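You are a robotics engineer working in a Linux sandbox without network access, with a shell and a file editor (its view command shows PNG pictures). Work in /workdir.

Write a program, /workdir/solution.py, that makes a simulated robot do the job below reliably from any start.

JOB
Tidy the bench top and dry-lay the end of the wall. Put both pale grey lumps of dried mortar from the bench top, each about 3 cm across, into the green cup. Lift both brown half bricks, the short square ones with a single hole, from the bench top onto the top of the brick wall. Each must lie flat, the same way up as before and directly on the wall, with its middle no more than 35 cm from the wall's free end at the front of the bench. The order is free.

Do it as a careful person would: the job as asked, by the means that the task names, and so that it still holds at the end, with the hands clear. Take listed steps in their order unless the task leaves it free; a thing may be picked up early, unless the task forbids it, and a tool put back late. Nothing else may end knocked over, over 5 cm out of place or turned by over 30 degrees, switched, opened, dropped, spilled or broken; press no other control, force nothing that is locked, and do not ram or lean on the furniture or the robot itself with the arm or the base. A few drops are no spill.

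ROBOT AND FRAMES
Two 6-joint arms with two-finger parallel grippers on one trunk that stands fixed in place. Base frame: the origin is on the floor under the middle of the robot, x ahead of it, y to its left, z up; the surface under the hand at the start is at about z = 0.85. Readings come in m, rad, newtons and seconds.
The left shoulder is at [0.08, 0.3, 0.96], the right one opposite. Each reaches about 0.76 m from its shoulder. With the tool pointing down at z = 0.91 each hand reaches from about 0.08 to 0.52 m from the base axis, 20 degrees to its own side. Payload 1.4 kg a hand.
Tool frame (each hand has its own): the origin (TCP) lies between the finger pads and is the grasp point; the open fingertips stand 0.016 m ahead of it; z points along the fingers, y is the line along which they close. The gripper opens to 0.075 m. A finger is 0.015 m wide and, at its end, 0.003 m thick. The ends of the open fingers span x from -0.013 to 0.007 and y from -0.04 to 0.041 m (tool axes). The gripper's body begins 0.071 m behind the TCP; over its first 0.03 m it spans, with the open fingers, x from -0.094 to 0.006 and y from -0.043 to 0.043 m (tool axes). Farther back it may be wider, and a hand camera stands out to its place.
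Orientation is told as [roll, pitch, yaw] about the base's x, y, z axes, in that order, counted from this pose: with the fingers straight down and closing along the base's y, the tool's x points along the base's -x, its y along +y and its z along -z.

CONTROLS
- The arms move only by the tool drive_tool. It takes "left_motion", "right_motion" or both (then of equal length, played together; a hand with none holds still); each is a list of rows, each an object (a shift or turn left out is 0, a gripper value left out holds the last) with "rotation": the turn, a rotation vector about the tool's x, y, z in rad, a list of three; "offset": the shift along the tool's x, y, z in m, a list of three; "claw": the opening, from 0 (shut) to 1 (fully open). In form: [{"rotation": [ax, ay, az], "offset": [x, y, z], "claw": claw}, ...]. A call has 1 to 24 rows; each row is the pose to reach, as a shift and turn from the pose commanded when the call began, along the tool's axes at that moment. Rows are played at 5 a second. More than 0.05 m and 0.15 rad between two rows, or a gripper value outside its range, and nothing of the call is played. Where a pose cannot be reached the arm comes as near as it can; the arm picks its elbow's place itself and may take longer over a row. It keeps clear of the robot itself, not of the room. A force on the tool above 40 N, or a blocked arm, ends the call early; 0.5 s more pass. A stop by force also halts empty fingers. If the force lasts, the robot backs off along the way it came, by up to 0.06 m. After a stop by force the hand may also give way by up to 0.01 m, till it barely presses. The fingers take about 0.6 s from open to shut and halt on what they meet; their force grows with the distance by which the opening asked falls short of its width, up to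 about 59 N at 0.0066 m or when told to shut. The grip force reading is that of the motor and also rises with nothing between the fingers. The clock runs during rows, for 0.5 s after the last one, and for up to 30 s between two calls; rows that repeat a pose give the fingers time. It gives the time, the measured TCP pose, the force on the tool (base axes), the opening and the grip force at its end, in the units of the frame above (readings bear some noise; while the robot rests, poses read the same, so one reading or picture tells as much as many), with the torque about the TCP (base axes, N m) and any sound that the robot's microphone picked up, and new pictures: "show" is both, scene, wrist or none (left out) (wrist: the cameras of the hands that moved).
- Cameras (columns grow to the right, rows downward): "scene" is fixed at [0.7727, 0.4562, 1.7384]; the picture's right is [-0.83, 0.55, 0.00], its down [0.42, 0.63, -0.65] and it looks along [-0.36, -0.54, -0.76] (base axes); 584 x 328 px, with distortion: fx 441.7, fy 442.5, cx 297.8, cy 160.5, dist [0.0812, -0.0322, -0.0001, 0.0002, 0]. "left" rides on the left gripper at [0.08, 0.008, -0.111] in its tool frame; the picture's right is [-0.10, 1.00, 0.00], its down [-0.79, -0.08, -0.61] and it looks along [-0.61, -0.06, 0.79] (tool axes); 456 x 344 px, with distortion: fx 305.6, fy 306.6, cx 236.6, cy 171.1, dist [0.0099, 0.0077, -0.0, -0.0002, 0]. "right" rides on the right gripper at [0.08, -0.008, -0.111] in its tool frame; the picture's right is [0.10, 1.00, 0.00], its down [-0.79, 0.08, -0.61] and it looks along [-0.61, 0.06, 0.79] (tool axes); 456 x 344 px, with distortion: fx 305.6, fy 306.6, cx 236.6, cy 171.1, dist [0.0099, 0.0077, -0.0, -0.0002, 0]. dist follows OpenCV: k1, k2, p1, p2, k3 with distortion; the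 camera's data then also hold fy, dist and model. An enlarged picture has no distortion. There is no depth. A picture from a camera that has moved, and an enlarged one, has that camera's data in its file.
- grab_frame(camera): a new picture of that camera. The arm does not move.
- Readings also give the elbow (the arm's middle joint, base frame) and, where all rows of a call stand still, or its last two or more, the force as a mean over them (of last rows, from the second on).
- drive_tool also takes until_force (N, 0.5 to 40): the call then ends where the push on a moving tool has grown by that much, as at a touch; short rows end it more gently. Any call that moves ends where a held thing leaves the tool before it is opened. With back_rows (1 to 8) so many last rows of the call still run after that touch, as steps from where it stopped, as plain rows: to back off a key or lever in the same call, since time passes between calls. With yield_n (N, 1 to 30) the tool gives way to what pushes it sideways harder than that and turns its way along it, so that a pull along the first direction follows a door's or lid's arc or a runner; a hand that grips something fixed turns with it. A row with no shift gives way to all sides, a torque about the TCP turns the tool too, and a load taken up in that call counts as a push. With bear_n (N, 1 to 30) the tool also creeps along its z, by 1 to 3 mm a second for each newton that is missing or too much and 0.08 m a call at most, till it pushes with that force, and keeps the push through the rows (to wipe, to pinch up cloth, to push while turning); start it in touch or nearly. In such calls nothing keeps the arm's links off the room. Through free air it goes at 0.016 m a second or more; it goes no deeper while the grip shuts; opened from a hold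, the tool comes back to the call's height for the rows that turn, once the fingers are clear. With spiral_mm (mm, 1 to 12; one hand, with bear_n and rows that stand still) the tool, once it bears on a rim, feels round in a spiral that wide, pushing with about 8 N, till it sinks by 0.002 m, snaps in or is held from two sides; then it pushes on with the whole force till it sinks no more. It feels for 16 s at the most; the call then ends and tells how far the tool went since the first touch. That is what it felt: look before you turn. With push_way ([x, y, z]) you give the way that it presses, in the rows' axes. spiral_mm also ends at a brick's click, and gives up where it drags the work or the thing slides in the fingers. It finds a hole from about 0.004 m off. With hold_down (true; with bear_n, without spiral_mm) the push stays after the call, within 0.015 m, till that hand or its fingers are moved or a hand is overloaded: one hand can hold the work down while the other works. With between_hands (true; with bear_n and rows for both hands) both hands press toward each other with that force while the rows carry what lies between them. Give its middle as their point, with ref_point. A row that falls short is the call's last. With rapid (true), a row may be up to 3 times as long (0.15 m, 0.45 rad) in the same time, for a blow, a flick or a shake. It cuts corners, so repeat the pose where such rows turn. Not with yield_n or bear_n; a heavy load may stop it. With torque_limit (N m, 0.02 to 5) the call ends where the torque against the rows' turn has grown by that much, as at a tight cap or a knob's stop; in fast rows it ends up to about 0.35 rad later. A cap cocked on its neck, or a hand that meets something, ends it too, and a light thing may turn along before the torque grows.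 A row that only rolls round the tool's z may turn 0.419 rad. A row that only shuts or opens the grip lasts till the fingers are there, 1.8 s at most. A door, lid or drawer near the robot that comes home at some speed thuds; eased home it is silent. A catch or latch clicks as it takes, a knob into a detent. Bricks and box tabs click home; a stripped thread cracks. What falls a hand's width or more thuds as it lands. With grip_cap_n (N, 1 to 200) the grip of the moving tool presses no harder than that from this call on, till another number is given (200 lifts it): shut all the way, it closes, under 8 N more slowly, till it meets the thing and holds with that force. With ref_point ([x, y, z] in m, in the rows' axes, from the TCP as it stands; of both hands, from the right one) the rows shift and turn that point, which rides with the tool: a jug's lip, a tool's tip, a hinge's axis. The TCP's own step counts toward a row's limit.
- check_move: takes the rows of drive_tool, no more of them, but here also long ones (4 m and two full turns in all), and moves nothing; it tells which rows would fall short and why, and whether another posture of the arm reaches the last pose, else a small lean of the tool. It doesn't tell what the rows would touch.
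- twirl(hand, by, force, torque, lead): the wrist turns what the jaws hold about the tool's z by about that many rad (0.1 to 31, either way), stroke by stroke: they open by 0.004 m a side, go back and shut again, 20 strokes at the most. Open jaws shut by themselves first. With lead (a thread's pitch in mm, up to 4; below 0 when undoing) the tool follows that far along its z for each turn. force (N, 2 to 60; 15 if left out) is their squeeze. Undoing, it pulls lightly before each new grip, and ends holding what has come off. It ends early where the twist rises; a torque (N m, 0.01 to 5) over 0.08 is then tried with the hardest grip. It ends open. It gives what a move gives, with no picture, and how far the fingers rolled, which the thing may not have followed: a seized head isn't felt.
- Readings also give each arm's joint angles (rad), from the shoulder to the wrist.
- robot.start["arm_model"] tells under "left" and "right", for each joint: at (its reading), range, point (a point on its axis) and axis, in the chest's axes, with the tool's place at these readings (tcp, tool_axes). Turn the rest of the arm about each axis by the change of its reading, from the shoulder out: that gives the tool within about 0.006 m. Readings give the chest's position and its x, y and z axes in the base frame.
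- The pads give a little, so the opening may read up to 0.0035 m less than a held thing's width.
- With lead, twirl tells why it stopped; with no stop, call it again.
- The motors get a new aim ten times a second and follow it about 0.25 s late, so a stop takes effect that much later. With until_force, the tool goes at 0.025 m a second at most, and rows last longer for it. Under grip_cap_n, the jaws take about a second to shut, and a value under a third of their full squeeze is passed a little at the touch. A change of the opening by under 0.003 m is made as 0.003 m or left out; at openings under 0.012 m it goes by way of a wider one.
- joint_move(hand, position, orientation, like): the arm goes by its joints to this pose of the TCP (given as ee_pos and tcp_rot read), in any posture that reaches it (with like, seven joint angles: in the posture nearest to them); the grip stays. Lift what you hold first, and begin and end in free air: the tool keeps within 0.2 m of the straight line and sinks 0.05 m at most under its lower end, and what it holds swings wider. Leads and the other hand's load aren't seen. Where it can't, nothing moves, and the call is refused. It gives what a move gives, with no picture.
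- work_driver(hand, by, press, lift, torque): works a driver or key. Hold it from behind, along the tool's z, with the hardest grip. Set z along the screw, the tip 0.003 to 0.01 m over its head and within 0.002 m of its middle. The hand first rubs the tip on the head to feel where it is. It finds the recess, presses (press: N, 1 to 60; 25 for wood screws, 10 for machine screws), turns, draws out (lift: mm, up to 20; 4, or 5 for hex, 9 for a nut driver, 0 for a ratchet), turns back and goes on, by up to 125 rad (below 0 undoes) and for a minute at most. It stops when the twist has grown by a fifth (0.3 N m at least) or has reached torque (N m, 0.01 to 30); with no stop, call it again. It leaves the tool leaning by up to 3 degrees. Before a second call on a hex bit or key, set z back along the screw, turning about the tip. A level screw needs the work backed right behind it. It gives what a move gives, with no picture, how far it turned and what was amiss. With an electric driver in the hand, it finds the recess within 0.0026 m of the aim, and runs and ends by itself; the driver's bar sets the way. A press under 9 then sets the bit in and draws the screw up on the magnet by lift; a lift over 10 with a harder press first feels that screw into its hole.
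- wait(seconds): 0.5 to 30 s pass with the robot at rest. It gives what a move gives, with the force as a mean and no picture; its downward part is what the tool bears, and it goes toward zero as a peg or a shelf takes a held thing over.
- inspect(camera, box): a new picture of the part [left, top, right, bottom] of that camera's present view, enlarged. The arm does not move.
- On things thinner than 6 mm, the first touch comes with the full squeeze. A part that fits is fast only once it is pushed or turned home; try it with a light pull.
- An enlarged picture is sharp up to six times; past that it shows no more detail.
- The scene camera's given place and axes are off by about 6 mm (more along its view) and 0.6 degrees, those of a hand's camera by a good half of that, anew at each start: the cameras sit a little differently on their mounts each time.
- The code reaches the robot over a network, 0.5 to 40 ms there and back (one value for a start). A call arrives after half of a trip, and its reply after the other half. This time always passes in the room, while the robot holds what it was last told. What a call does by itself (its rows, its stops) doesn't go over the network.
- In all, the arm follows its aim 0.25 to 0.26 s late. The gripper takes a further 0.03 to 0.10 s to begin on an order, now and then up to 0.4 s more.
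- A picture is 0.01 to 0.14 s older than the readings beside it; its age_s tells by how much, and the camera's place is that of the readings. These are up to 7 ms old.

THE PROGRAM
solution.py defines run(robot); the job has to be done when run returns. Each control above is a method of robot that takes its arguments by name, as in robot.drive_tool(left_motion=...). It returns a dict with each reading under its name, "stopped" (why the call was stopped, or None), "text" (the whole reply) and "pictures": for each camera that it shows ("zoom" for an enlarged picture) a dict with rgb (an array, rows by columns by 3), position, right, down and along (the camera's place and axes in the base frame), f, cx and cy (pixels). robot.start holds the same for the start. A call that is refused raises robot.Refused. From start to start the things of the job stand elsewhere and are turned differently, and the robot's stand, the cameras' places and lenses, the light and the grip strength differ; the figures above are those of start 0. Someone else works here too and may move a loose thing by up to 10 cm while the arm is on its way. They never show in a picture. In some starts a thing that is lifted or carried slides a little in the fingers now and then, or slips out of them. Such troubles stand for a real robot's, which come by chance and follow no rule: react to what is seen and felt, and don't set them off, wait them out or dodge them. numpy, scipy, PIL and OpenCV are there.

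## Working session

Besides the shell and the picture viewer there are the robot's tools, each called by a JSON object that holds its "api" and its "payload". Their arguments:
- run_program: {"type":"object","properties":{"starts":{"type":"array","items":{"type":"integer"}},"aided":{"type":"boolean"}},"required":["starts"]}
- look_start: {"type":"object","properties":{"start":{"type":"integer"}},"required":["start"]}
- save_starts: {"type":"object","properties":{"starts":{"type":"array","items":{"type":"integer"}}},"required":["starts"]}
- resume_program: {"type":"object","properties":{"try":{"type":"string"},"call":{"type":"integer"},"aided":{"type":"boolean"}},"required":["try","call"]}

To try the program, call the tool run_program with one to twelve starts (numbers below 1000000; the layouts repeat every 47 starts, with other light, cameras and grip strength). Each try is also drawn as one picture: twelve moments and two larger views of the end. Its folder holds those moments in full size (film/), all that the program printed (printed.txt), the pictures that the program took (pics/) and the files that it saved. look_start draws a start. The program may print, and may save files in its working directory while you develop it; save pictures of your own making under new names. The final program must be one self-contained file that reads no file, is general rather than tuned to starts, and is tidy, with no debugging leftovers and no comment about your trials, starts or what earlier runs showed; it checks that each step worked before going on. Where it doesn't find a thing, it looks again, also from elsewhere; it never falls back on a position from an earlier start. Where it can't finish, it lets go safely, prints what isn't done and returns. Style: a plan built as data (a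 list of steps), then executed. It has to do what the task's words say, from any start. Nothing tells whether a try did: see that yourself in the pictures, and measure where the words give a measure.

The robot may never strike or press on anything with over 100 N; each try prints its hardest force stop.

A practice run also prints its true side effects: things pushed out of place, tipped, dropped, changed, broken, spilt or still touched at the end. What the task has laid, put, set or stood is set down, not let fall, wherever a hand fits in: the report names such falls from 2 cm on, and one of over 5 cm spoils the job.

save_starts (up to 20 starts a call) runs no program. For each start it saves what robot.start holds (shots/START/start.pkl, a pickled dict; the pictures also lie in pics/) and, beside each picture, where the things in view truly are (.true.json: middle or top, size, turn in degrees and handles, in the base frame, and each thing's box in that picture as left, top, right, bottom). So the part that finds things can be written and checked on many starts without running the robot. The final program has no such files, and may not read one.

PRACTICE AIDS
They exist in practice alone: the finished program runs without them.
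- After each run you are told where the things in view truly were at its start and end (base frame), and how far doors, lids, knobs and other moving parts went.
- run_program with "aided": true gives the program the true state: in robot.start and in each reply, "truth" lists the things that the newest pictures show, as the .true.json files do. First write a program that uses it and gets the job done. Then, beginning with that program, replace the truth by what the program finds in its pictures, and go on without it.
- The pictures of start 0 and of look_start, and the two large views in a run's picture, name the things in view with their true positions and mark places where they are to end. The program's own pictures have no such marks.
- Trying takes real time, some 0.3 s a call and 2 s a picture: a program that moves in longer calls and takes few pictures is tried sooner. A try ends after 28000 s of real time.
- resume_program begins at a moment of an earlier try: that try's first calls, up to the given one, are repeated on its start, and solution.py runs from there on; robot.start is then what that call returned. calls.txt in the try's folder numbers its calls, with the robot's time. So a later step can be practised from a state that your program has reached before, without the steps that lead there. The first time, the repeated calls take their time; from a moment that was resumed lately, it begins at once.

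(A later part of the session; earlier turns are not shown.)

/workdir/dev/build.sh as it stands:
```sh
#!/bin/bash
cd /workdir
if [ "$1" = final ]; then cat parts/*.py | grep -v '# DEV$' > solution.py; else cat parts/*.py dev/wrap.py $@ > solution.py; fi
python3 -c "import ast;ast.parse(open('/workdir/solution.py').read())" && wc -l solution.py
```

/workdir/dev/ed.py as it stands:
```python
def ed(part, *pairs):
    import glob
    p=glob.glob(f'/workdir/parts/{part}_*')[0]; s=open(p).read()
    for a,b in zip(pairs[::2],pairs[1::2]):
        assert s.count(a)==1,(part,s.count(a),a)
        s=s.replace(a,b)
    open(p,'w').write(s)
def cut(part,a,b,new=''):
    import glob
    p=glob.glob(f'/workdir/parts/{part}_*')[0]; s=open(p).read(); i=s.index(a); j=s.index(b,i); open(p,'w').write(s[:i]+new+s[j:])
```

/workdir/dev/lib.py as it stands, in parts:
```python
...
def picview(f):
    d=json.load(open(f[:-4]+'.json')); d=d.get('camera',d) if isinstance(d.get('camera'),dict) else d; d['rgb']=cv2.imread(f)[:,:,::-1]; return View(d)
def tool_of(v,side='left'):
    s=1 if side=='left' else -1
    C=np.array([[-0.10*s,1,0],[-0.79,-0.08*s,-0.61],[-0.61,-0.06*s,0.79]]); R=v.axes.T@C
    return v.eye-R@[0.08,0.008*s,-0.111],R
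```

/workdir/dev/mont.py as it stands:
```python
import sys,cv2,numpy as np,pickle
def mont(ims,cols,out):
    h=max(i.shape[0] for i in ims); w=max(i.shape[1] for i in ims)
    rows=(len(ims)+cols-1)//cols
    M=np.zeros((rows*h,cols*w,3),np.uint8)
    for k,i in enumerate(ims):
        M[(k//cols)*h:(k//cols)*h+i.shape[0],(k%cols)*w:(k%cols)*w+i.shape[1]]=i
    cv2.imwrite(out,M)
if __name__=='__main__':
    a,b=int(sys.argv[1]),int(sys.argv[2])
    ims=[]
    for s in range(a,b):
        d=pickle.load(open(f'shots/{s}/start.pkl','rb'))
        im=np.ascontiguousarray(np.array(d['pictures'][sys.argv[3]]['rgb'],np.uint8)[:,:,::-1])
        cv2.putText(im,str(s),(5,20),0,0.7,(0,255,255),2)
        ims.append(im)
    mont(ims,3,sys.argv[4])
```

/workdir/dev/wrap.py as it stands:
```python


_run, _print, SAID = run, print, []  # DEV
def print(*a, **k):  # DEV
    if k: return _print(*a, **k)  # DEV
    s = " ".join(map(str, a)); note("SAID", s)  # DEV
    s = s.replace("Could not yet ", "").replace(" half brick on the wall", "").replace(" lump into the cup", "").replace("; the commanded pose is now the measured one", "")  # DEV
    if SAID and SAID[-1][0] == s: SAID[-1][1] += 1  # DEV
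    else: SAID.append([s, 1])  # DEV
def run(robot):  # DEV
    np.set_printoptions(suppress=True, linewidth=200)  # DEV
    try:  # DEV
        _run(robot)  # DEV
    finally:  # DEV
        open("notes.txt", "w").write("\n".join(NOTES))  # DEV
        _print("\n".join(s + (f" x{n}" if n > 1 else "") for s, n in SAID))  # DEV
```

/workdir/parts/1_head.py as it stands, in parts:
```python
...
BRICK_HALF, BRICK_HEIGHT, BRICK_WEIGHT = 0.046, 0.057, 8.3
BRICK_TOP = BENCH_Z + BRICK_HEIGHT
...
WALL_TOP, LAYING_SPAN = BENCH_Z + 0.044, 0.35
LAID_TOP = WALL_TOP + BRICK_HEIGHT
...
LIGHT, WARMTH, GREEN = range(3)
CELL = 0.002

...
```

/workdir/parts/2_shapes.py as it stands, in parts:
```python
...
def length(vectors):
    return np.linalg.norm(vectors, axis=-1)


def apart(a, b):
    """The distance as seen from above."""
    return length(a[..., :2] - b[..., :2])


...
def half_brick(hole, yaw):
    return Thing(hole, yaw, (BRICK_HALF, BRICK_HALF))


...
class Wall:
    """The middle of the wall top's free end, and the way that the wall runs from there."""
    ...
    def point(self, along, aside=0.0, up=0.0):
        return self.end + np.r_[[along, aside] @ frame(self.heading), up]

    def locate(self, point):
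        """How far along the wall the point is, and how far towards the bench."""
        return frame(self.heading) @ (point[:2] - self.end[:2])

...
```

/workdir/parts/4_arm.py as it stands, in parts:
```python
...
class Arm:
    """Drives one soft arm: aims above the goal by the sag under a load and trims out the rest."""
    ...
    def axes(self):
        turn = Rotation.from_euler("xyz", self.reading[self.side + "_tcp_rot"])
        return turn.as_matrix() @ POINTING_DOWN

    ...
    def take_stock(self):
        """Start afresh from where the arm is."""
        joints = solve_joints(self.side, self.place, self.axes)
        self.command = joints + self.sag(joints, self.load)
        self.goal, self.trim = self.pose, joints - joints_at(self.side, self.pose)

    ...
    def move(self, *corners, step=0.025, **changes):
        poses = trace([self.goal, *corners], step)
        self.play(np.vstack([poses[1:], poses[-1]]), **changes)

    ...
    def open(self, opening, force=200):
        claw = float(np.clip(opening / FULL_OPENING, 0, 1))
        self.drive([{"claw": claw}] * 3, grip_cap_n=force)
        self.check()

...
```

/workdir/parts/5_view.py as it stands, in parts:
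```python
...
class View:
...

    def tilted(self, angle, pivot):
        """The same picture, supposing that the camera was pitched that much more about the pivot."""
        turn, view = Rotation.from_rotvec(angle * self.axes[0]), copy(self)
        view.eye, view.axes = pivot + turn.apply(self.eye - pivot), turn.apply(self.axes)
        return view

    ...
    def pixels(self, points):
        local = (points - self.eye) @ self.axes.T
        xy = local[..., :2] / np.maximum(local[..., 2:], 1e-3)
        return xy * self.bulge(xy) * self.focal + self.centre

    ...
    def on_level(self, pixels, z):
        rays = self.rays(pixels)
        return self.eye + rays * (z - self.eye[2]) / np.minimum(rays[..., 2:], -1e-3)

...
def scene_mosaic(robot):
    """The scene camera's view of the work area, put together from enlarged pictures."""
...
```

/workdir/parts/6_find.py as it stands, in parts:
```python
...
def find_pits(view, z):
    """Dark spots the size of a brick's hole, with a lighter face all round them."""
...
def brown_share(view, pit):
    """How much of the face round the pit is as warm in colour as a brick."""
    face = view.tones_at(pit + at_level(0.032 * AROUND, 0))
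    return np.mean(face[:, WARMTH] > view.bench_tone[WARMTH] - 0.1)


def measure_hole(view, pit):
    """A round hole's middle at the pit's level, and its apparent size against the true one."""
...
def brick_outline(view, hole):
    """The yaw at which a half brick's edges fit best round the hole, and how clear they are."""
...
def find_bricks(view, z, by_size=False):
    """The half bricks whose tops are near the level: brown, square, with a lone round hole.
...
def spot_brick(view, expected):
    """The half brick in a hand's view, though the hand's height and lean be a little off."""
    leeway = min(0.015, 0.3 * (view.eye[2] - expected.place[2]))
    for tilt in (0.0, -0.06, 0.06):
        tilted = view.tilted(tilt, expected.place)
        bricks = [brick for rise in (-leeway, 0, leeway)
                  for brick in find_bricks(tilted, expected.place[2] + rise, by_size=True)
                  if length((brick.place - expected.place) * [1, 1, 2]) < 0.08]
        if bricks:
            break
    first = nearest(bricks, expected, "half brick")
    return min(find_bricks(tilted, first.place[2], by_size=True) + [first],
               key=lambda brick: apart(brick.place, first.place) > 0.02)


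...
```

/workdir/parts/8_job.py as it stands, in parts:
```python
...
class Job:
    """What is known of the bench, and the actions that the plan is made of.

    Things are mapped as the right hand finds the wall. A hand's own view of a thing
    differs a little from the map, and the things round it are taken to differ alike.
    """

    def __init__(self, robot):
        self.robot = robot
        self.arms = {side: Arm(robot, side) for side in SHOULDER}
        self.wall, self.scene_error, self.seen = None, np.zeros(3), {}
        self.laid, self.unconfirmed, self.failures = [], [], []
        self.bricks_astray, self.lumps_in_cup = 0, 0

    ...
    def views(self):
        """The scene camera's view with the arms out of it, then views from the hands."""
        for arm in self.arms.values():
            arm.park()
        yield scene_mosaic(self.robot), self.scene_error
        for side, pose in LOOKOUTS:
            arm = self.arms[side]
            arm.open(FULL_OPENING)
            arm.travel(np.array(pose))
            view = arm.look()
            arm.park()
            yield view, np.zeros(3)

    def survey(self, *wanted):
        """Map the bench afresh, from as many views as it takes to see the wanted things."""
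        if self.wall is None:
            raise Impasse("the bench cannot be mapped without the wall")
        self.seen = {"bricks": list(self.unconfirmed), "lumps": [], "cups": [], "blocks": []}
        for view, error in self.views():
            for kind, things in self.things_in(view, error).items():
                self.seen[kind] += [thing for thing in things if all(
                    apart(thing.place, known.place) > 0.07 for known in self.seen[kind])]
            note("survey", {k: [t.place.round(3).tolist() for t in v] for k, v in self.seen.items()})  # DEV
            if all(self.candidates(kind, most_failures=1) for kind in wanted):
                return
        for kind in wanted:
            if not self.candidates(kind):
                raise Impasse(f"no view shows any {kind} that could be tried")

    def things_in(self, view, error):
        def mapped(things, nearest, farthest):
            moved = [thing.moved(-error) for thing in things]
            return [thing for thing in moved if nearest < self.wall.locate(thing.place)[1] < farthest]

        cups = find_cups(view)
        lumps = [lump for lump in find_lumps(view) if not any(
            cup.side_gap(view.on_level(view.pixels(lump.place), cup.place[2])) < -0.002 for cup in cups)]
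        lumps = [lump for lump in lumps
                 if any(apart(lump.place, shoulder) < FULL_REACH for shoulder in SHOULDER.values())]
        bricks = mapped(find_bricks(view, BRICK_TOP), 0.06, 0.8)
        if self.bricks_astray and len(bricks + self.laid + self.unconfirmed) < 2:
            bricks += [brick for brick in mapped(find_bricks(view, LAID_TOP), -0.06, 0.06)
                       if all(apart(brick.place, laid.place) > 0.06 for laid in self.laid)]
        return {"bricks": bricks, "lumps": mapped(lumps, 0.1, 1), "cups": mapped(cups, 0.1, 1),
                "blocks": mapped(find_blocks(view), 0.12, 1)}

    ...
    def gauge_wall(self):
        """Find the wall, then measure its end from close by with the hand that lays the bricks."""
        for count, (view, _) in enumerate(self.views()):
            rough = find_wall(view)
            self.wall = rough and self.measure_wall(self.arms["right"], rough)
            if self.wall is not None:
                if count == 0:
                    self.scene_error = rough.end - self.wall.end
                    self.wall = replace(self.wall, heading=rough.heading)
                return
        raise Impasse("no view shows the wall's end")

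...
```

```bash
cd /workdir && sed -n 1,110p runs/027_start62/calls.txt | cut -c1-150 | awk 'NR>=55 && NR<=80'; python3 - <<'E'
import pickle
d=pickle.load(open('/workdir/shots/0/start.pkl','rb'))
print(d.keys())
import json,glob
print(open(glob.glob('/workdir/shots/0/pics/*right*.true.json')[0]).read()[:900])
E
```

```text
55 69.8 s inspect
56 69.8 s inspect
57 69.8 s inspect
58 69.9 s inspect
59 69.9 s inspect
60 72.1 s drive_tool
61 76.0 s drive_tool
62 76.1 s grab_frame
63 79.9 s drive_tool
64 80.9 s drive_tool
65 80.9 s grab_frame
66 82.5 s drive_tool
67 83.4 s drive_tool
68 83.4 s grab_frame
69 85.3 s drive_tool
70 86.2 s drive_tool
71 87.1 s drive_tool
72 89.4 s drive_tool
73 90.4 s drive_tool
74 91.3 s drive_tool
75 92.2 s drive_tool
76 93.5 s drive_tool
77 95.8 s drive_tool
78 97.7 s drive_tool
79 99.9 s drive_tool
80 101.5 s wait
dict_keys(['stopped', 'text', 'time_s', 'left_ee_pos', 'left_tcp_rot', 'left_wrist_force', 'left_ft_torque', 'left_grip_width', 'left_grasp_force', 'left_joint angles', 'left_elbow', 'right_ee_pos', 'right_tcp_rot', 'right_wrist_force', 'right_ft_torque', 'right_grip_width', 'right_grasp_force', 'right_joint angles', 'right_elbow', 'chest position', 'chest axes', 'pictures', 'arm_model'])
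{"time_s": 0.0, "things": [{"name": "mortar dropping", "centre": [0.504, -0.114, 0.86], "size": [0.034, 0.026, 0.02], "yaw": -133.0, "tilt": 0, "foot_top_z": [0.85, 0.87], "box": [456, 261, 474, 290]}, {"name": "mixing cup", "centre": [0.512, 0.122, 0.893], "size": [0.104, 0.101, 0.085], "yaw": -149.0, "tilt": 0, "foot_top_z": [0.85, 0.935]}, {"name": "mortar dropping", "centre": [0.452, 0.011, 0.858], "size": [0.027, 0.021, 0.016], "yaw": -155.0, "tilt": 0, "foot_top_z": [0.85, 0.866]}, {"name": "half brick", "centre": [0.557, -0.311, 0.878], "size": [0.092, 0.092, 0.057], "yaw": -81.0, "tilt": 0, "foot_top_z": [0.85, 0.907], "box": [132, 256, 266, 337]}, {"name": "brick wall top", "top": [0.5, -0.491, 0.894], "size": [0.092, 0.34], "yaw": -90.0}, {"name": "half brick", "centre": [0.596, -0.13, 0.878], "size": [0.092, 0.092, 0.057], "yaw": -90.0, "tilt": 0, "foot_top_z": [0.85, 0.907], 
```

```bash
cd /workdir && cat > dev/exp_slip.py <<'E'

def _run(robot):
    arm = Arm(robot, "right")
    arm.load = BRICK_WEIGHT; arm.take_stock(); arm.taken_at = arm.goal
    def log(tag):
        r = robot.grab_frame(camera="right")
        b = min([t for t in r["truth"] if t["name"] == "half brick"], key=lambda t: length(np.array(t["centre"]) - arm.place))
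        print(tag, "t", arm.reading["time_s"], "rel", ((np.array(b["centre"]) - arm.place) @ arm.axes * 1000).round(1), "tilt", b["tilt"], "w", arm.opening, "g", arm.reading["right_grasp_force"])
    log("start")
    a = arm.goal.copy(); b = np.array([0.52, -0.17, 0.96, -0.15, 0.75])
    try:
        for k in range(3):
            arm.reading = robot.wait(seconds=3); log("wait")
        for k in range(5):
            arm.move(b, step=0.02); log("there")
            arm.move(a, step=0.02); log("back")
    except Setback as e:
        print(e); log("lost")
E
dev/build.sh dev/exp_slip.py
```

```text
1450 solution.py
```

{"api": "resume_program", "payload": {"try": "027_start62", "call": 78, "aided": true}}

```text
start 62: the program ran to its end; ended at 112 s after 10 calls; force stops 0; side effects: none; picture: runs/028_start62/film.png
truly, at the start (base frame, m): mortar dropping middle [0.445, 0.097, 0.86], turned -145.0 degrees; mixing cup middle [0.61, 0.204, 0.893], turned 54.0 degrees; mortar dropping middle [0.596, 0.032, 0.858], turned 75.0 degrees; half brick middle [0.528, -0.251, 0.878], turned 93.0 degrees; brick wall top top [0.55, -0.441, 0.894], turned -90.0 degrees; half brick middle [0.6, -0.111, 0.878], turned -108.0 degrees; mortared block middle [0.781, 0.285, 0.887], turned -88.0 degrees
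truly, at the end (base frame, m): mortar dropping middle [0.445, 0.097, 0.86], turned -145.0 degrees; mixing cup middle [0.61, 0.204, 0.893], turned 54.0 degrees; mortar dropping middle [0.596, 0.032, 0.858], turned 75.0 degrees; half brick middle [0.536, -0.437, 0.922], turned 89.0 degrees; half brick middle [0.563, -0.139, 0.878], turned -105.0 degrees; concrete block middle [0.781, 0.03, 0.878], turned -87.0 degrees
start t 97.7 rel [ 20.7 -27.   18.9] tilt 3 w 0.03 g 59.2
wait t 101.2 rel [ 20. -27.  18.] tilt 3 w 0.03 g 58.3
wait t 104.8 rel [ 20.2 -27.   18. ] tilt 4 w 0.03 g 58.8
wait t 108.3 rel [ 20.2 -27.   18. ] tilt 4 w 0.03 g 59.1
stopped in row 5 (right hand): the held thing left the tool
lost t 111.8 rel [ 98.9 -13.1  63.9] tilt 0 w 0.0 g 42.3
```

```bash
cd /workdir && python3 - <<'E'
s=open('dev/exp_slip.py').read()
i=s.index('        for k in range(3)'); j=s.index('    except')
s=s[:i]+'''        for p in np.linspace(a, b, 9)[1:]:
            arm.move(p, step=0.003); log("step")
'''+s[j:]
open('dev/exp_slip.py','w').write(s)
E
dev/build.sh dev/exp_slip.py
```

```text
1447 solution.py
```

{"api": "resume_program", "payload": {"try": "027_start62", "call": 78, "aided": true}}

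```text
start 62: the program ran to its end; ended at 105 s after 8 calls; force stops 0; side effects: none; picture: runs/029_start62/film.png
truly, at the start (base frame, m): mortar dropping middle [0.445, 0.097, 0.86], turned -145.0 degrees; mixing cup middle [0.61, 0.204, 0.893], turned 54.0 degrees; mortar dropping middle [0.596, 0.032, 0.858], turned 75.0 degrees; half brick middle [0.528, -0.251, 0.878], turned 93.0 degrees; brick wall top top [0.55, -0.441, 0.894], turned -90.0 degrees; half brick middle [0.6, -0.111, 0.878], turned -108.0 degrees; mortared block middle [0.781, 0.285, 0.887], turned -88.0 degrees
truly, at the end (base frame, m): mortar dropping middle [0.445, 0.097, 0.86], turned -145.0 degrees; mixing cup middle [0.61, 0.204, 0.893], turned 54.0 degrees; mortar dropping middle [0.596, 0.032, 0.858], turned 75.0 degrees; half brick middle [0.536, -0.437, 0.922], turned 89.0 degrees; half brick middle [0.574, -0.132, 0.878], turned -108.0 degrees; concrete block middle [0.781, 0.03, 0.878], turned -87.0 degrees; mortared block middle [0.781, 0.285, 0.887], turned -88.0 degrees
start t 97.7 rel [ 20.7 -27.   18.9] tilt 3 w 0.03 g 59.2
step t 99.6 rel [ 20.  -26.6  18.7] tilt 3 w 0.03 g 58.9
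step t 101.6 rel [ 19.5 -26.5  18.6] tilt 3 w 0.03 g 59.0
stopped in row 5 (right hand): the held thing left the tool
lost t 105.0 rel [ 95.8 -40.5  52.9] tilt 0 w 0.0 g 41.6
```

```bash
cd /workdir && dev/build.sh; for s in 65 68 72; do echo "--- $s"; grep  -B6 -A3 "!!!!! the hand's camera" runs/027_start$s/notes.txt | grep "survey\|spotted\|!!!" | cut -c1-130; done; grep -c "" runs/027_start72/notes.txt; grep "=====\|^close" runs/027_start72/notes.txt | cut -c1-150
```

```text
1432 solution.py
--- 65
spotted [ 0.4712 -0.0639  0.9095] 1.4661 mapped [ 0.4737 -0.0829  0.907 ]
!!!!! the hand's camera does not show the half brick
survey {'bricks': [[0.434, -0.137, 0.907]], 'lumps': [[0.528, 0.022, 0.859], [0.45, 0.074, 0.859]], 'cups': [[0.458, 0.256, 0.935]
--- 68
survey {'bricks': [[0.532, -0.062, 0.907]], 'lumps': [[0.449, 0.08, 0.859], [0.4, 0.028, 0.859]], 'cups': [[0.488, 0.236, 0.935]],
!!!!! the hand's camera does not show the half brick
survey {'bricks': [[0.532, -0.062, 0.907]], 'lumps': [[0.449, 0.08, 0.859], [0.4, 0.028, 0.859]], 'cups': [[0.488, 0.236, 0.935]],
--- 72
spotted [ 0.6533 -0.1966  0.8996] 0.6283 mapped [ 0.6541 -0.1932  0.907 ]
!!!!! the hand's camera does not show the half brick
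survey {'bricks': [[0.604, -0.035, 0.907], [0.739, -0.175, 0.907]], 'lumps': [[0.579, 0.114, 0.859], [0.487, -0.06, 0.859]], 'cups
336
===== gauge the wall's end
===== lay one half brick on the wall
===== lay one half brick on the wall
===== lay one half brick on the wall
===== lay the other half brick on the wall
===== lay the other half brick on the wall
===== lay the other half brick on the wall
===== put one lump into the cup
close 0.0004 [ 0.4845 -0.0628  0.8594] [0.8906 0.9527 0.    ]
===== put the other lump into the cup
close -0.0011 [0.5772 0.1088 0.8579] [0.0981 0.62   0.    ]
```

{"api": "run_program", "payload": {"starts": [75,76,94,95,96,97,98,99,100,101,102,103]}}

```text
start 75: the program ran to its end; ended at 270 s after 191 calls; force stops 0; side effects: none; picture: runs/030_start75/film.png
truly, at the start (base frame, m): mortar dropping middle [0.416, -0.064, 0.86], turned -120.0 degrees; mixing cup middle [0.554, 0.268, 0.893], turned -176.0 degrees; mortar dropping middle [0.507, 0.171, 0.858], turned -178.0 degrees; half brick middle [0.497, -0.187, 0.878], turned -166.0 degrees; brick wall top top [0.55, -0.391, 0.894], turned -90.0 degrees; half brick middle [0.511, -0.059, 0.878], turned 81.0 degrees; mortared block middle [0.715, 0.304, 0.887], turned -88.0 degrees; concrete block middle [0.715, 0.049, 0.878], turned -87.0 degrees; face brick middle [0.715, 0.559, 0.878], turned -94.0 degrees
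truly, at the end (base frame, m): mortar dropping middle [0.559, 0.267, 0.864], turned -30.0 degrees; mixing cup middle [0.551, 0.268, 0.893], turned -172.0 degrees; mortar dropping middle [0.578, 0.251, 0.867], turned 64.0 degrees; half brick middle [0.534, -0.383, 0.922], turned -176.0 degrees; half brick middle [0.414, -0.384, 0.922], turned 3.0 degrees
The job is done.

start 76: the program ran to its end; ended at 255 s after 180 calls; force stops 0; side effects: none; picture: runs/030_start76/film.png
truly, at the start (base frame, m): mortar dropping middle [0.464, 0.141, 0.86], turned -177.0 degrees; mixing cup middle [0.397, 0.244, 0.893], turned -21.0 degrees; mortar dropping middle [0.519, 0.07, 0.858], turned 167.0 degrees; half brick middle [0.528, -0.155, 0.878], turned -171.0 degrees; brick wall top top [0.5, -0.391, 0.894], turned -90.0 degrees; half brick middle [0.396, -0.073, 0.878], turned -15.0 degrees; mortared block middle [0.631, 0.335, 0.887], turned -88.0 degrees; concrete block middle [0.631, 0.08, 0.878], turned -87.0 degrees; face brick middle [0.631, 0.59, 0.878], turned -94.0 degrees; jointing iron middle [0.741, 0.657, 0.864], turned 88.0 degrees; brick trowel middle [0.842, 0.116, 0.883], turned -22.0 degrees
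truly, at the end (base frame, m): mortar dropping middle [0.402, 0.248, 0.871], turned 172.0 degrees; mixing cup middle [0.397, 0.244, 0.893], turned -21.0 degrees; mortar dropping middle [0.385, 0.247, 0.862], turned 166.0 degrees; half brick middle [0.486, -0.39, 0.922], turned -179.0 degrees; half brick middle [0.369, -0.391, 0.922], turned -90.0 degrees
The job is done.

start 94: the program ran to its end; ended at 326 s after 233 calls; force stops 0; side effects: none; picture: runs/030_start94/film.png
truly, at the start (base frame, m): mortar dropping middle [0.504, -0.114, 0.86], turned -133.0 degrees; mixing cup middle [0.512, 0.122, 0.893], turned -149.0 degrees; half brick middle [0.557, -0.311, 0.878], turned -81.0 degrees; brick wall top top [0.5, -0.491, 0.894], turned -90.0 degrees; half brick middle [0.596, -0.13, 0.878], turned -90.0 degrees; mortared block middle [0.711, 0.235, 0.887], turned -88.0 degrees; face brick middle [0.711, 0.49, 0.878], turned -94.0 degrees; concrete block middle [0.711, -0.02, 0.878], turned -87.0 degrees
truly, at the end (base frame, m): mortar dropping middle [0.511, 0.12, 0.864], turned -91.0 degrees; mixing cup middle [0.512, 0.122, 0.893], turned -149.0 degrees; mortar dropping middle [0.491, 0.123, 0.868], turned 171.0 degrees; half brick middle [0.488, -0.483, 0.922], turned -91.0 degrees; half brick middle [0.368, -0.488, 0.922], turned -91.0 degrees
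lay the other: it is no longer where it was mapped
put one: it is no longer where it was mapped
The job is done.

start 95: the program ran to its end; ended at 238 s after 158 calls; force stops 0; side effects: none; picture: runs/030_start95/film.png
truly, at the start (base frame, m): mortar dropping middle [0.332, 0.078, 0.86], turned 121.0 degrees; mixing cup middle [0.42, 0.222, 0.893], turned 170.0 degrees; mortar dropping middle [0.444, 0.038, 0.858], turned 65.0 degrees; half brick middle [0.46, -0.254, 0.878], turned -74.0 degrees; brick wall top top [0.5, -0.441, 0.894], turned -90.0 degrees; half brick middle [0.421, -0.085, 0.878], turned -90.0 degrees; mortared block middle [0.625, 0.285, 0.887], turned -88.0 degrees; face brick middle [0.625, 0.54, 0.878], turned -94.0 degrees; concrete block middle [0.625, 0.03, 0.878], turned -87.0 degrees; jointing iron middle [0.735, 0.607, 0.864], turned 88.0 degrees; brick trowel middle [0.836, 0.066, 0.883], turned -22.0 degrees; emergency stop middle [0.877, 0.52, 0.905], slid to 0.0 (shut 0.0, open 0.008)
truly, at the end (base frame, m): mortar dropping middle [0.418, 0.222, 0.864], turned 166.0 degrees; mixing cup middle [0.421, 0.222, 0.893], turned 169.0 degrees; mortar dropping middle [0.436, 0.227, 0.868], turned -145.0 degrees; half brick middle [0.483, -0.44, 0.922], turned -87.0 degrees; brick wall top top [0.5, -0.441, 0.894], turned -90.0 degrees; half brick middle [0.361, -0.44, 0.922], turned -87.0 degrees
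truly, parts that move: emergency stop slides from 0 (shut) to 8 (open) mm: 0 at the start, 0 to 0 on the way, 0 at the end
The job is done.

start 96: the program ran to its end; ended at 257 s after 179 calls; force stops 0; side effects: none; picture: runs/030_start96/film.png
truly, at the start (base frame, m): mortar dropping middle [0.524, 0.039, 0.86], turned -80.0 degrees; mixing cup middle [0.482, 0.157, 0.893], turned -88.0 degrees; mortar dropping middle [0.582, 0.0, 0.858], turned 176.0 degrees; half brick middle [0.596, -0.319, 0.878], turned -52.0 degrees; brick wall top top [0.55, -0.491, 0.894], turned -90.0 degrees; half brick middle [0.575, -0.126, 0.878], turned 4.0 degrees; mortared block middle [0.77, 0.235, 0.887], turned -88.0 degrees; face brick middle [0.77, 0.49, 0.878], turned -94.0 degrees
truly, at the end (base frame, m): mortar dropping middle [0.477, 0.156, 0.864], turned -77.0 degrees; mixing cup middle [0.482, 0.157, 0.893], turned -88.0 degrees; mortar dropping middle [0.498, 0.15, 0.868], turned -155.0 degrees; half brick middle [0.531, -0.491, 0.922], turned -87.0 degrees; brick wall top top [0.55, -0.491, 0.894], turned -90.0 degrees; half brick middle [0.412, -0.491, 0.922], turned 3.0 degrees
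The job is done.

start 97: the program ran to its end; ended at 345 s after 243 calls; force stops 0; side effects: none; picture: runs/030_start97/film.png
truly, at the start (base frame, m): mortar dropping middle [0.425, -0.087, 0.86], turned 79.0 degrees; mixing cup middle [0.526, 0.287, 0.893], turned 16.0 degrees; mortar dropping middle [0.494, 0.191, 0.858], turned -79.0 degrees; half brick middle [0.539, -0.148, 0.878], turned 137.0 degrees; brick wall top top [0.6, -0.441, 0.894], turned -90.0 degrees; half brick middle [0.549, 0.013, 0.878], turned 92.0 degrees; mortared block middle [0.671, 0.285, 0.887], turned -88.0 degrees; concrete block middle [0.671, 0.03, 0.878], turned -87.0 degrees
truly, at the end (base frame, m): mortar dropping middle [0.508, 0.278, 0.868], turned 122.0 degrees; mixing cup middle [0.529, 0.286, 0.893], turned 21.0 degrees; mortar dropping middle [0.527, 0.288, 0.862], turned -162.0 degrees; half brick middle [0.584, -0.447, 0.922], turned 91.0 degrees; half brick middle [0.461, -0.446, 0.922], turned 91.0 degrees
lay the other: the hand's camera does not show the half brick
The job is done.

start 98: the program ran to its end; ended at 268 s after 192 calls; force stops 0; side effects: none; picture: runs/030_start98/film.png
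truly, at the start (base frame, m): mortar dropping middle [0.409, 0.042, 0.86], turned 170.0 degrees; mixing cup middle [0.434, 0.283, 0.893], turned 98.0 degrees; mortar dropping middle [0.517, 0.149, 0.858], turned 36.0 degrees; half brick middle [0.591, -0.261, 0.878], turned 177.0 degrees; brick wall top top [0.55, -0.441, 0.894], turned -90.0 degrees; half brick middle [0.417, -0.124, 0.878], turned -32.0 degrees; mortared block middle [0.61, 0.285, 0.887], turned -88.0 degrees; face brick middle [0.61, 0.54, 0.878], turned -94.0 degrees; concrete block middle [0.61, 0.03, 0.878], turned -87.0 degrees; jointing iron middle [0.72, 0.607, 0.864], turned 88.0 degrees; brick trowel middle [0.821, 0.066, 0.883], turned -22.0 degrees
truly, at the end (base frame, m): mortar dropping middle [0.435, 0.281, 0.864], turned 173.0 degrees; mixing cup middle [0.434, 0.283, 0.893], turned 98.0 degrees; mortar dropping middle [0.445, 0.309, 0.862], turned -38.0 degrees; half brick middle [0.538, -0.443, 0.922], turned -178.0 degrees; half brick middle [0.42, -0.441, 0.922], turned -89.0 degrees
The job is done.

start 99: the program ran to its end; ended at 313 s after 231 calls; force stops 0; side effects: none; picture: runs/030_start99/film.png
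truly, at the start (base frame, m): mortar dropping middle [0.521, 0.206, 0.86], turned 92.0 degrees; mixing cup middle [0.569, 0.318, 0.893], turned 160.0 degrees; mortar dropping middle [0.529, 0.012, 0.858], turned 124.0 degrees; half brick middle [0.525, -0.189, 0.878], turned -31.0 degrees; brick wall top top [0.55, -0.391, 0.894], turned -90.0 degrees; half brick middle [0.654, -0.03, 0.878], turned -90.0 degrees; mortared block middle [0.769, 0.335, 0.887], turned -88.0 degrees; concrete block middle [0.769, 0.08, 0.878], turned -87.0 degrees
truly, at the end (base frame, m): mortar dropping middle [0.558, 0.328, 0.87], turned -12.0 degrees; mixing cup middle [0.569, 0.318, 0.893], turned 160.0 degrees; mortar dropping middle [0.58, 0.32, 0.862], turned 169.0 degrees; half brick middle [0.534, -0.383, 0.922], turned -93.0 degrees; half brick middle [0.415, -0.384, 0.922], turned -92.0 degrees
truly, parts that move: emergency stop slides from 0 (shut) to 8 (open) mm: 0 at the start, 0 to 0 on the way, 0 at the end; agitator switch turns from -40 (shut) to 40 (open) degrees: -40 at the start, -40 to -40 on the way, -40 at the end
The job is done.

start 100: the program ran to its end; ended at 324 s after 222 calls; force stops 0; side effects: none; picture: runs/030_start100/film.png
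truly, at the start (base frame, m): mortar dropping middle [0.388, 0.053, 0.86], turned -36.0 degrees; mixing cup middle [0.437, 0.265, 0.893], turned 113.0 degrees; mortar dropping middle [0.439, 0.074, 0.858], turned -111.0 degrees; half brick middle [0.604, -0.245, 0.878], turned 131.0 degrees; brick wall top top [0.55, -0.441, 0.894], turned -90.0 degrees; half brick middle [0.411, -0.086, 0.878], turned 52.0 degrees; mortared block middle [0.608, 0.285, 0.887], turned -88.0 degrees; face brick middle [0.608, 0.54, 0.878], turned -94.0 degrees; concrete block middle [0.608, 0.03, 0.878], turned -87.0 degrees; jointing iron middle [0.718, 0.607, 0.864], turned 88.0 degrees; brick trowel middle [0.819, 0.066, 0.883], turned -22.0 degrees
truly, at the end (base frame, m): mortar dropping middle [0.436, 0.263, 0.864], turned -41.0 degrees; mixing cup middle [0.437, 0.264, 0.893], turned 114.0 degrees; mortar dropping middle [0.455, 0.277, 0.865], turned -43.0 degrees; half brick middle [0.424, -0.439, 0.922], turned 87.0 degrees; half brick middle [0.542, -0.44, 0.922], turned -3.0 degrees
put the other: the fingers closed to 18 mm, which is no proper hold
The job is done.

start 101: the program ran to its end; ended at 277 s after 199 calls; force stops 0; side effects: none; picture: runs/030_start101/film.png
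truly, at the start (base frame, m): mortar dropping middle [0.537, 0.117, 0.86], turned 122.0 degrees; mixing cup middle [0.533, 0.293, 0.893], turned -12.0 degrees; mortar dropping middle [0.651, 0.146, 0.858], turned -70.0 degrees; half brick middle [0.611, -0.158, 0.878], turned 13.0 degrees; brick wall top top [0.65, -0.391, 0.894], turned -90.0 degrees; half brick middle [0.538, 0.015, 0.878], turned 34.0 degrees; mortared block middle [0.734, 0.335, 0.887], turned -88.0 degrees; concrete block middle [0.734, 0.08, 0.878], turned -87.0 degrees
truly, at the end (base frame, m): mortar dropping middle [0.531, 0.294, 0.864], turned 165.0 degrees; mixing cup middle [0.532, 0.293, 0.893], turned -13.0 degrees; mortar dropping middle [0.504, 0.299, 0.865], turned -136.0 degrees; half brick middle [0.636, -0.384, 0.922], turned 0.0 degrees; half brick middle [0.51, -0.385, 0.922], turned -1.0 degrees
The job is done.

start 102: the program ran to its end; ended at 345 s after 245 calls; force stops 0; side effects: none; picture: runs/030_start102/film.png
truly, at the start (base frame, m): mortar dropping middle [0.54, -0.04, 0.86], turned -80.0 degrees; mixing cup middle [0.588, 0.268, 0.893], turned 70.0 degrees; mortar dropping middle [0.636, 0.073, 0.858], turned -178.0 degrees; half brick middle [0.556, -0.212, 0.878], turned 116.0 degrees; brick wall top top [0.65, -0.391, 0.894], turned -90.0 degrees; half brick middle [0.708, -0.101, 0.878], turned 149.0 degrees; mortared block middle [0.743, 0.335, 0.887], turned -88.0 degrees; concrete block middle [0.743, 0.08, 0.878], turned -87.0 degrees
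truly, at the end (base frame, m): mortar dropping middle [0.59, 0.267, 0.864], turned -27.0 degrees; mixing cup middle [0.588, 0.268, 0.893], turned 70.0 degrees; mortar dropping middle [0.614, 0.271, 0.867], turned -134.0 degrees; half brick middle [0.64, -0.391, 0.922], turned 89.0 degrees; half brick middle [0.522, -0.389, 0.922], turned 90.0 degrees
The job is done.

start 103: the program ran to its end; ended at 335 s after 244 calls; force stops 0; side effects: none; picture: runs/030_start103/film.png
truly, at the start (base frame, m): mortar dropping middle [0.601, 0.109, 0.86], turned -80.0 degrees; mixing cup middle [0.577, 0.256, 0.893], turned -171.0 degrees; mortar dropping middle [0.485, 0.141, 0.858], turned 162.0 degrees; half brick middle [0.506, -0.18, 0.878], turned 162.0 degrees; brick wall top top [0.65, -0.391, 0.894], turned -90.0 degrees; half brick middle [0.553, -0.015, 0.878], turned -45.0 degrees; mortared block middle [0.734, 0.335, 0.887], turned -88.0 degrees; concrete block middle [0.734, 0.08, 0.878], turned -87.0 degrees; face brick middle [0.734, 0.59, 0.878], turned -94.0 degrees
truly, at the end (base frame, m): mixing cup middle [0.577, 0.256, 0.893], turned -171.0 degrees; mortar dropping middle [0.589, 0.256, 0.862], turned 175.0 degrees; half brick middle [0.644, -0.397, 0.922], turned 180.0 degrees; half brick middle [0.518, -0.392, 0.922], turned -91.0 degrees
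lay one: stopped in row 6 (right hand): the held thing left the tool
The job is done.
```

```bash
cd /workdir && for s in 94 97 100; do echo "--- $s"; grep  -B8 -A5 "!!!!! " runs/030_start$s/notes.txt | grep "survey\|spotted\|!!!\|close" | cut -c1-170; done; grep "wall fit" runs/030_start94/notes.txt; echo; grep -B6 -A8 '!!!!!' runs/027_start68/notes.txt | cut -c1-150; ls runs/027_start68/pics | grep right | head -12
```

```text
--- 94
spotted [ 0.5993 -0.129   0.9055] 0.0349 mapped [ 0.6167 -0.0995  0.907 ]
spotted [ 0.5988 -0.1331  0.9058] 0.0524 mapped [ 0.6167 -0.0995  0.907 ]
!!!!! it is no longer where it was mapped
survey {'bricks': [[0.617, -0.099, 0.907]], 'lumps': [[0.522, -0.083, 0.859]], 'cups': [[0.532, 0.159, 0.935]], 'blocks': [[0.735, 0.048, 0.907], [0.738, -0.01, 0.907]]}
spotted [ 0.5145 -0.1195  0.859 ] -1.6441 mapped [ 0.5216 -0.0837  0.859 ]
spotted [ 0.5059 -0.1274  0.859 ] -1.6363 mapped [ 0.5216 -0.0837  0.859 ]
!!!!! it is no longer where it was mapped
survey {'bricks': [], 'lumps': [[0.522, -0.084, 0.859]], 'cups': [[0.532, 0.159, 0.935]], 'blocks': [[0.735, 0.047, 0.907], [0.738, -0.01, 0.907]]}
--- 97
spotted [0.5462 0.0058 0.9075] 0.0349 mapped [0.5436 0.0074 0.907 ]
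!!!!! the hand's camera does not show the half brick
survey {'bricks': [[0.48, 0.061, 0.907]], 'lumps': [[0.49, 0.187, 0.859], [0.417, -0.093, 0.859]], 'cups': [[0.521, 0.282, 0.935]], 'blocks': [[0.667, 0.052, 0.907], [0.6
--- 100
close 0.003 [0.4355 0.0693 0.862 ] [1.409  0.9563 0.    ]
SAID Could not yet put the other lump into the cup: the fingers closed to 18 mm, which is no proper hold
!!!!! the fingers closed to 18 mm, which is no proper hold
survey {'bricks': [], 'lumps': [[0.442, 0.075, 0.859]], 'cups': [[0.445, 0.262, 0.935]], 'blocks': [[0.619, 0.001, 0.907], [0.616, 0.055, 0.907], [0.603, 0.26, 0.925], [0
wall fit [ 0.2789 -0.5448  0.8941  0.0247 -0.    ] -0.7748 18
wall fit [ 0.3063 -0.4949  0.9023  0.0533  0.0359] -0.8322 52
wall fit [ 0.3225 -0.4881  0.8877  0.0277 -0.0327] -0.9092 46

survey {'bricks': [[0.532, -0.062, 0.907]], 'lumps': [[0.449, 0.08, 0.859], [0.4, 0.028, 0.859]], 'cups': [[0.488, 0.236, 0.935]], 'blocks': [[0.689, 
    right 3 goal [ 0.24 -0.28  1.    0.1   0.2 ] miss [ 0. -1.  1. -4.  1.] w 0.0529 F [1.2, -0.3, 1.1]  
    right 15 goal [ 0.4694 -0.0931  1.      0.468   0.3   ] miss [-1. -3. -2. -7. -7.] w 0.0529 F [-8.8, -4.1, -5.8]  
look []
mount [ 0.0006 -0.0004  0.005 ] 1.0073
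SAID Could not yet lay the other half brick on the wall: the hand's camera does not show the half brick
!!!!! the hand's camera does not show the half brick
    right 15 goal [ 0.24 -0.28  1.    0.1   0.2 ] miss [ 3. -1. -0. -2. -1.] w 0.0529 F [2.7, 0.9, 2.1]  
===== lay the other half brick on the wall
survey {'bricks': [[0.532, -0.062, 0.907]], 'lumps': [[0.449, 0.08, 0.859], [0.4, 0.028, 0.859]], 'cups': [[0.488, 0.236, 0.935]], 'blocks': [[0.69, 0
    right 3 goal [ 0.24 -0.28  1.    0.1   0.2 ] miss [ 2. -0.  0. -2.  2.] w 0.0529 F [2.5, 1.0, 0.6]  
    right 16 goal [ 0.4624 -0.0697  1.      0.118   0.35  ] miss [-1.  1. -0.  2. -1.] w 0.0529 F [-5.9, -5.0, -4.7]  
look []
mount [ 0.0006 -0.0004  0.005 ] 1.3452
spotted [ 0.5203 -0.0238  0.9229] 0.192 mapped [ 0.5319 -0.0615  0.907 ]
000_right.json
000_right.png
012_right.json
012_right.png
014_right.json
014_right.png
025_right.json
025_right.png
028_right.json
028_right.png
032_right.json
032_right.png
```

```bash
cd /workdir && cat dev/lib.py | head -60; ls shots | wc -l; ls runs/027_start68/pics | grep "right.png" | tr '\n' ' '
```

```text
import sys,pickle,glob,os; sys.path.insert(0,'/workdir/dev')
from mont import mont
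exec(compile(''.join(open(f).read() for f in sorted(glob.glob('/workdir/parts/*.py'))),'sol','exec'))
np.set_printoptions(precision=3,suppress=True,linewidth=170)
def mkview(d):
    v=View.__new__(View); v.__dict__.update(d); v.rgb=v.rgb.astype(np.float32); return v
def dataset():
    for f in sorted(glob.glob('/workdir/runs/*/data.pkl'),key=lambda f:int(f.split('start')[1].split('/')[0])):
        D=pickle.load(open(f,'rb')); D['name']=f.split('start')[1].split('/')[0]
        for v in D['views']: v['v']=mkview(v['view'])
        yield D
def things(D,n): return [t for t in D['truth'] if t['name']==n]
def bgr(x): return np.ascontiguousarray(np.clip(x,0,255).astype(np.uint8)[:,:,::-1])
import json
def picview(f):
    d=json.load(open(f[:-4]+'.json')); d=d.get('camera',d) if isinstance(d.get('camera'),dict) else d; d['rgb']=cv2.imread(f)[:,:,::-1]; return View(d)
def tool_of(v,side='left'):
    s=1 if side=='left' else -1
    C=np.array([[-0.10*s,1,0],[-0.79,-0.08*s,-0.61],[-0.61,-0.06*s,0.79]]); R=v.axes.T@C
    return v.eye-R@[0.08,0.008*s,-0.111],R
40
000_right.png 012_right.png 014_right.png 025_right.png 028_right.png 032_right.png 055_right.png 066_right.png 077_right.png 080_right.png 108_right.png 
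```

```bash
cd /workdir && cat > dev/t68.py <<'E'
from lib import *
v=picview('/workdir/runs/027_start68/pics/066_right.png')
e=half_brick(np.array([0.532,-0.062,0.907]),0)
for z in (.892,.907,.922):
    for p in find_pits(v,z):
        m=measure_hole(v,p)
        print(z,p,m and (m[0],round(m[1],2),brown_share(v,m[0])), m and brick_outline(v,v.eye+(m[0]-v.eye)/m[1]))
print(v.bench_tone)
E
cd dev && python3 t68.py; ls ../shots | tr '\n' ' '
```

```text
0.892 [0.554 0.008 0.892] None None
0.892 [ 0.604 -0.088  0.892] None None
0.892 [0.806 0.086 0.892] None None
0.892 [0.804 0.168 0.892] None None
0.907 [ 0.54  -0.004  0.907] None None
0.907 [0.77  0.142 0.907] None None
0.907 [0.77  0.068 0.907] None None
0.907 [ 0.59  -0.092  0.907] None None
0.907 [ 0.548 -0.064  0.907] None None
0.922 [ 0.526 -0.018  0.922] None None
0.922 [0.736 0.05  0.922] (array([0.738, 0.048, 0.922]), np.float64(1.21), np.float64(0.0)) (np.float64(0.19198621771937624), np.float64(0.40136866722644765))
0.922 [0.736 0.116 0.922] (array([0.737, 0.117, 0.922]), np.float64(1.22), np.float64(0.0)) (np.float64(0.12217304763960307), np.float64(0.07396696145498471))
0.922 [ 0.574 -0.096  0.922] None None
0.922 [ 0.526 -0.074  0.922] None None
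[5.002 0.243 0.003]
0 1 10 11 12 13 14 15 16 17 18 19 2 20 21 22 23 24 25 26 27 28 29 3 4 47 48 49 5 50 51 52 53 54 55 56 6 7 8 9 
```

View /workdir/runs/027_start68/pics/066_right.png

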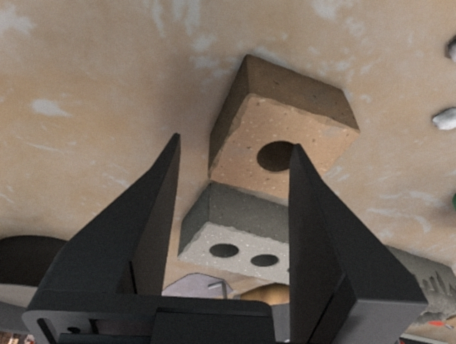

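```bash
cd /workdir && cat > dev/cal.py <<'E'
from lib import *
import re,ast
from multiprocessing import Pool
def truth(s):
    T={}
    for f in glob.glob(f'/workdir/shots/{s%47}/pics/*.true.json'):
        for t in json.load(open(f))['things']:
            T[(t['name'],tuple(t.get('centre') or t['top']))]=1
    return [(n,np.array(c)) for n,c in T]
def one(d):
    s=int(d.split('start')[1]); N=open(d+'/notes.txt').read().split('\n')
    fits=[np.array(re.search(r'\[(.*?)\]',l)[1].split(),float) for l in N if l.startswith('wall fit')]
    mounts=[np.array(re.search(r'\[(.*?)\]',l)[1].split(),float) for l in N if l.startswith('mount')]
    if len(fits)!=3: return None
    pics=sorted(glob.glob(d+'/pics/*_right.png'))[1:3]; W=[]
    for f,x,m in zip(pics,fits[1:],mounts):
        v=picview(f); _,R=tool_of(v,'right'); v.eye=v.eye+R@m
        W.append(Wall(v.on_level(v.pixels(x[:3]),WALL_TOP),x[3]))
    end=W[1].point(W[1].locate(W[0].end)[0]); rough=fits[0]; err=rough[:3]-end
    S=ast.literal_eval([l for l in N if l.startswith('survey')][0][7:])
    eye=picview(d+'/pics/000_scene.png').eye; T=truth(s); out=[]
    for k,n in (('bricks','half brick'),('lumps','mortar dropping'),('cups','mixing cup')):
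        for p in S[k]:
            p=np.array(p); c=[c for m,c in T if m==n and apart(c,p)<.06]
            if c: out.append((k,p+err,min(c,key=lambda c:apart(c,p))))
    tw=[c for m,c in T if m=='brick wall top'][0]
    return s,eye,rough,end,tw-[.19,0,0],out
if __name__=='__main__':
    R=[r for r in Pool(4).map(one,sorted(sum([glob.glob(f'/workdir/runs/{r}_*') for r in ('025','026','027','030')],[]))) if r]
    R=list({r[0]:r for r in R}.values())
    pickle.dump(R,open('/workdir/dev/cal.pkl','wb'))
E
cd dev && python3 cal.py && cat > cal2.py <<'E'
from lib import *
R=pickle.load(open('cal.pkl','rb')); print(len(R))
def lev(eye,ray,z): return eye+ray*(z-eye[2])/ray[2]
E={k:[] for k in ('raw','shift','turn','half','turn.7','shift true','turn true')}
for s,eye,rough,end,tw,out in R:
    rot=lambda e,k=1:Rotation.from_rotvec(k*Rotation.align_vectors([e-eye],[rough[:3]-eye])[0].as_rotvec())
    for k,p,c in out:
        for n,q in {'raw':p,'shift':p-rough[:3]+end,'half':p-.6*(rough[:3]-end),'turn':lev(eye,rot(end).apply(p-eye),p[2]),'turn.7':lev(eye,rot(end,.75).apply(p-eye),p[2]),'shift true':p-rough[:3]+tw,'turn true':lev(eye,rot(tw).apply(p-eye),p[2])}.items():
            E[n].append((k,apart(q,c)*1000))
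for n,e in E.items():
    print(n.ljust(11),*[(k,np.percentile([x for kk,x in e if kk==k],[50,90,100]).round(0)) for k in ('bricks','lumps','cups')])
print('hand wall err',np.percentile([abs(r[3]-r[4])[:2]*1000 for r in R],[50,90,100],axis=0).T)
E
python3 cal2.py
```

```text
multiprocessing.pool.RemoteTraceback: 
"""
Traceback (most recent call last):
  File "/workdir/dev/cal.py", line 26, in one
    tw=[c for m,c in T if m=='brick wall top'][0]
       ~~~~~~~~~~~~~~~~~~~~~~~~~~~~~~~~~~~~~~~^^^
IndexError: list index out of range
"""

The above exception was the direct cause of the following exception:

Traceback (most recent call last):
  File "/workdir/dev/cal.py", line 29, in <module>
    R=[r for r in Pool(4).map(one,sorted(sum([glob.glob(f'/workdir/runs/{r}_*') for r in ('025','026','027','030')],[]))) if r]
                  ~~~~~~~~~~~^^^^^^^^^^^^^^^^^^^^^^^^^^^^^^^^^^^^^^^^^^^^^^^^^^^^^^^^^^^^^^^^^^^^^^^^^^^^^^^^^^^^^^^^^^^^
IndexError: list index out of range
python3.13: can't open file '/workdir/dev/cal2.py': [Errno 2] No such file or directory
```

```bash
cd /workdir/dev && sed -i "s/    tw=\[c for m,c in T if m=='brick wall top'\]\[0\]/    tw=[c for m,c in T if m=='brick wall top']\n    if not tw: print('no wall',s,T); return None\n    tw=tw[0]/" cal.py && python3 cal.py | cut -c1-200 && cat > cal2.py <<'E'
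from lib import *
R=pickle.load(open('cal.pkl','rb')); print(len(R))
def lev(eye,ray,z): return eye+ray*(z-eye[2])/ray[2]
E={k:[] for k in ('raw','shift','turn','half','turn.7','shift true','turn true')}
for s,eye,rough,end,tw,out in R:
    rot=lambda e,k=1:Rotation.from_rotvec(k*Rotation.align_vectors([e-eye],[rough[:3]-eye])[0].as_rotvec())
    for k,p,c in out:
        for n,q in {'raw':p,'shift':p-rough[:3]+end,'half':p-.6*(rough[:3]-end),'turn':lev(eye,rot(end).apply(p-eye),p[2]),'turn.7':lev(eye,rot(end,.75).apply(p-eye),p[2]),'shift true':p-rough[:3]+tw,'turn true':lev(eye,rot(tw).apply(p-eye),p[2])}.items():
            E[n].append((k,apart(q,c)*1000))
for n,e in E.items():
    print(n.ljust(11),*[(k,np.percentile([x for kk,x in e if kk==k],[50,90,100]).round(0)) for k in ('bricks','lumps','cups')])
print('hand wall err',np.percentile([abs(r[3]-r[4])[:2]*1000 for r in R],[50,90,100],axis=0).T)
E
python3 cal2.py
```

```text
no wall 68 [('mortar dropping', array([0.383, 0.043, 0.86 ])), ('mixing cup', array([0.474, 0.247, 0.893])), ('mortar dropping', array([0.432, 0.095, 0.858])), ('half brick', array([ 0.526, -0.195,  0
30
raw         ('bricks', array([11., 24., 40.])) ('lumps', array([10., 23., 31.])) ('cups', array([11., 23., 36.]))
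shift       ('bricks', array([ 9., 21., 37.])) ('lumps', array([11., 19., 36.])) ('cups', array([13., 21., 42.]))
turn        ('bricks', array([ 5., 13., 23.])) ('lumps', array([ 6., 17., 26.])) ('cups', array([ 7., 18., 25.]))
half        ('bricks', array([ 5., 10., 17.])) ('lumps', array([ 6., 11., 19.])) ('cups', array([ 7., 15., 20.]))
turn.7      ('bricks', array([ 6., 10., 19.])) ('lumps', array([ 6., 11., 24.])) ('cups', array([ 7., 14., 24.]))
shift true  ('bricks', array([ 5., 11., 32.])) ('lumps', array([ 7., 14., 31.])) ('cups', array([11., 19., 37.]))
turn true   ('bricks', array([3., 5., 7.])) ('lumps', array([ 4.,  8., 11.])) ('cups', array([ 6., 11., 16.]))
hand wall err [[ 5.011 10.943 20.136]
 [ 3.667  9.341 16.316]]
```

```bash
cd /workdir/dev && python3 - <<'E'
from ed import *
ed(8,'''        self.wall, self.scene_error, self.seen = None, np.zeros(3), {}''','''        self.wall, self.scene_correction, self.seen = None, Rotation.identity(), {}''',
'''        yield scene_mosaic(self.robot), self.scene_error
''','''        view = scene_mosaic(self.robot)
        yield view.turned(self.scene_correction, view.eye)
''',
'''            yield view, np.zeros(3)''','''            yield view''',
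'''        for view, error in self.views():
            for kind, things in self.things_in(view, error).items():''','''        for view in self.views():
            for kind, things in self.things_in(view).items():''',
'''    def things_in(self, view, error):
        def mapped(things, nearest, farthest):
            moved = [thing.moved(-error) for thing in things]
            return [thing for thing in moved if nearest < self.wall.locate(thing.place)[1] < farthest]
''','''    def things_in(self, view):
        def within(things, least, most):
            return [thing for thing in things if least < self.wall.locate(thing.place)[1] < most]
''',
'''        bricks = mapped(find_bricks(view, BRICK_TOP), 0.06, 0.8)''','''        bricks = within(find_bricks(view, BRICK_TOP), 0.06, 0.8)''',
'''brick in mapped(find_bricks(view, LAID_TOP)''','''brick in within(find_bricks(view, LAID_TOP)''',
'''"lumps": mapped(lumps, 0.1, 1), "cups": mapped(cups, 0.1, 1),
                "blocks": mapped(find''','''"lumps": within(lumps, 0.1, 1), "cups": within(cups, 0.1, 1),
                "blocks": within(find''',
'''for count, (view, _) in enumerate''','''for count, view in enumerate''',
'''                    self.scene_error = rough.end - self.wall.end
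''','''                    turn, _ = Rotation.align_vectors(self.wall.end - view.eye, rough.end - view.eye)
                    self.scene_correction = turn**TRUST_IN_HAND
''',
'''    Things are mapped as the right hand finds the wall. A hand's own view of a thing
    differs a little from the map, and the things round it are taken to differ alike.
''','''    The scene camera's aim is corrected by where the right hand finds the wall. A hand's
    view of a thing still differs a little from the map; those round it are taken to do so too.
''')
ed(5,'''    def tilted(self, angle, pivot):
        """The same picture, supposing that the camera was pitched that much more about the pivot."""
        turn, view = Rotation.from_rotvec(angle * self.axes[0]), copy(self)
''','''    def turned(self, turn, pivot):
        """The same picture, supposing that the camera had been turned about the pivot."""
        view = copy(self)
''')
ed(6,'''view.tilted(tilt, expected.place)''','''view.turned(Rotation.from_rotvec(tilt * view.axes[0]), expected.place)''')
ed(1,'''CELL = 0.002''','''CELL, TRUST_IN_HAND = 0.002, 0.8''')
E
cd .. && dev/build.sh && python3 -c "
from scipy.spatial.transform import Rotation as R
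import scipy; print(scipy.__version__)
t,_=R.align_vectors([1,0.01,0],[1.1,0,0]); print((t**0.8).as_rotvec())"
```

```text
1433 solution.py
1.16.1
[0.         0.         0.00799973]
```

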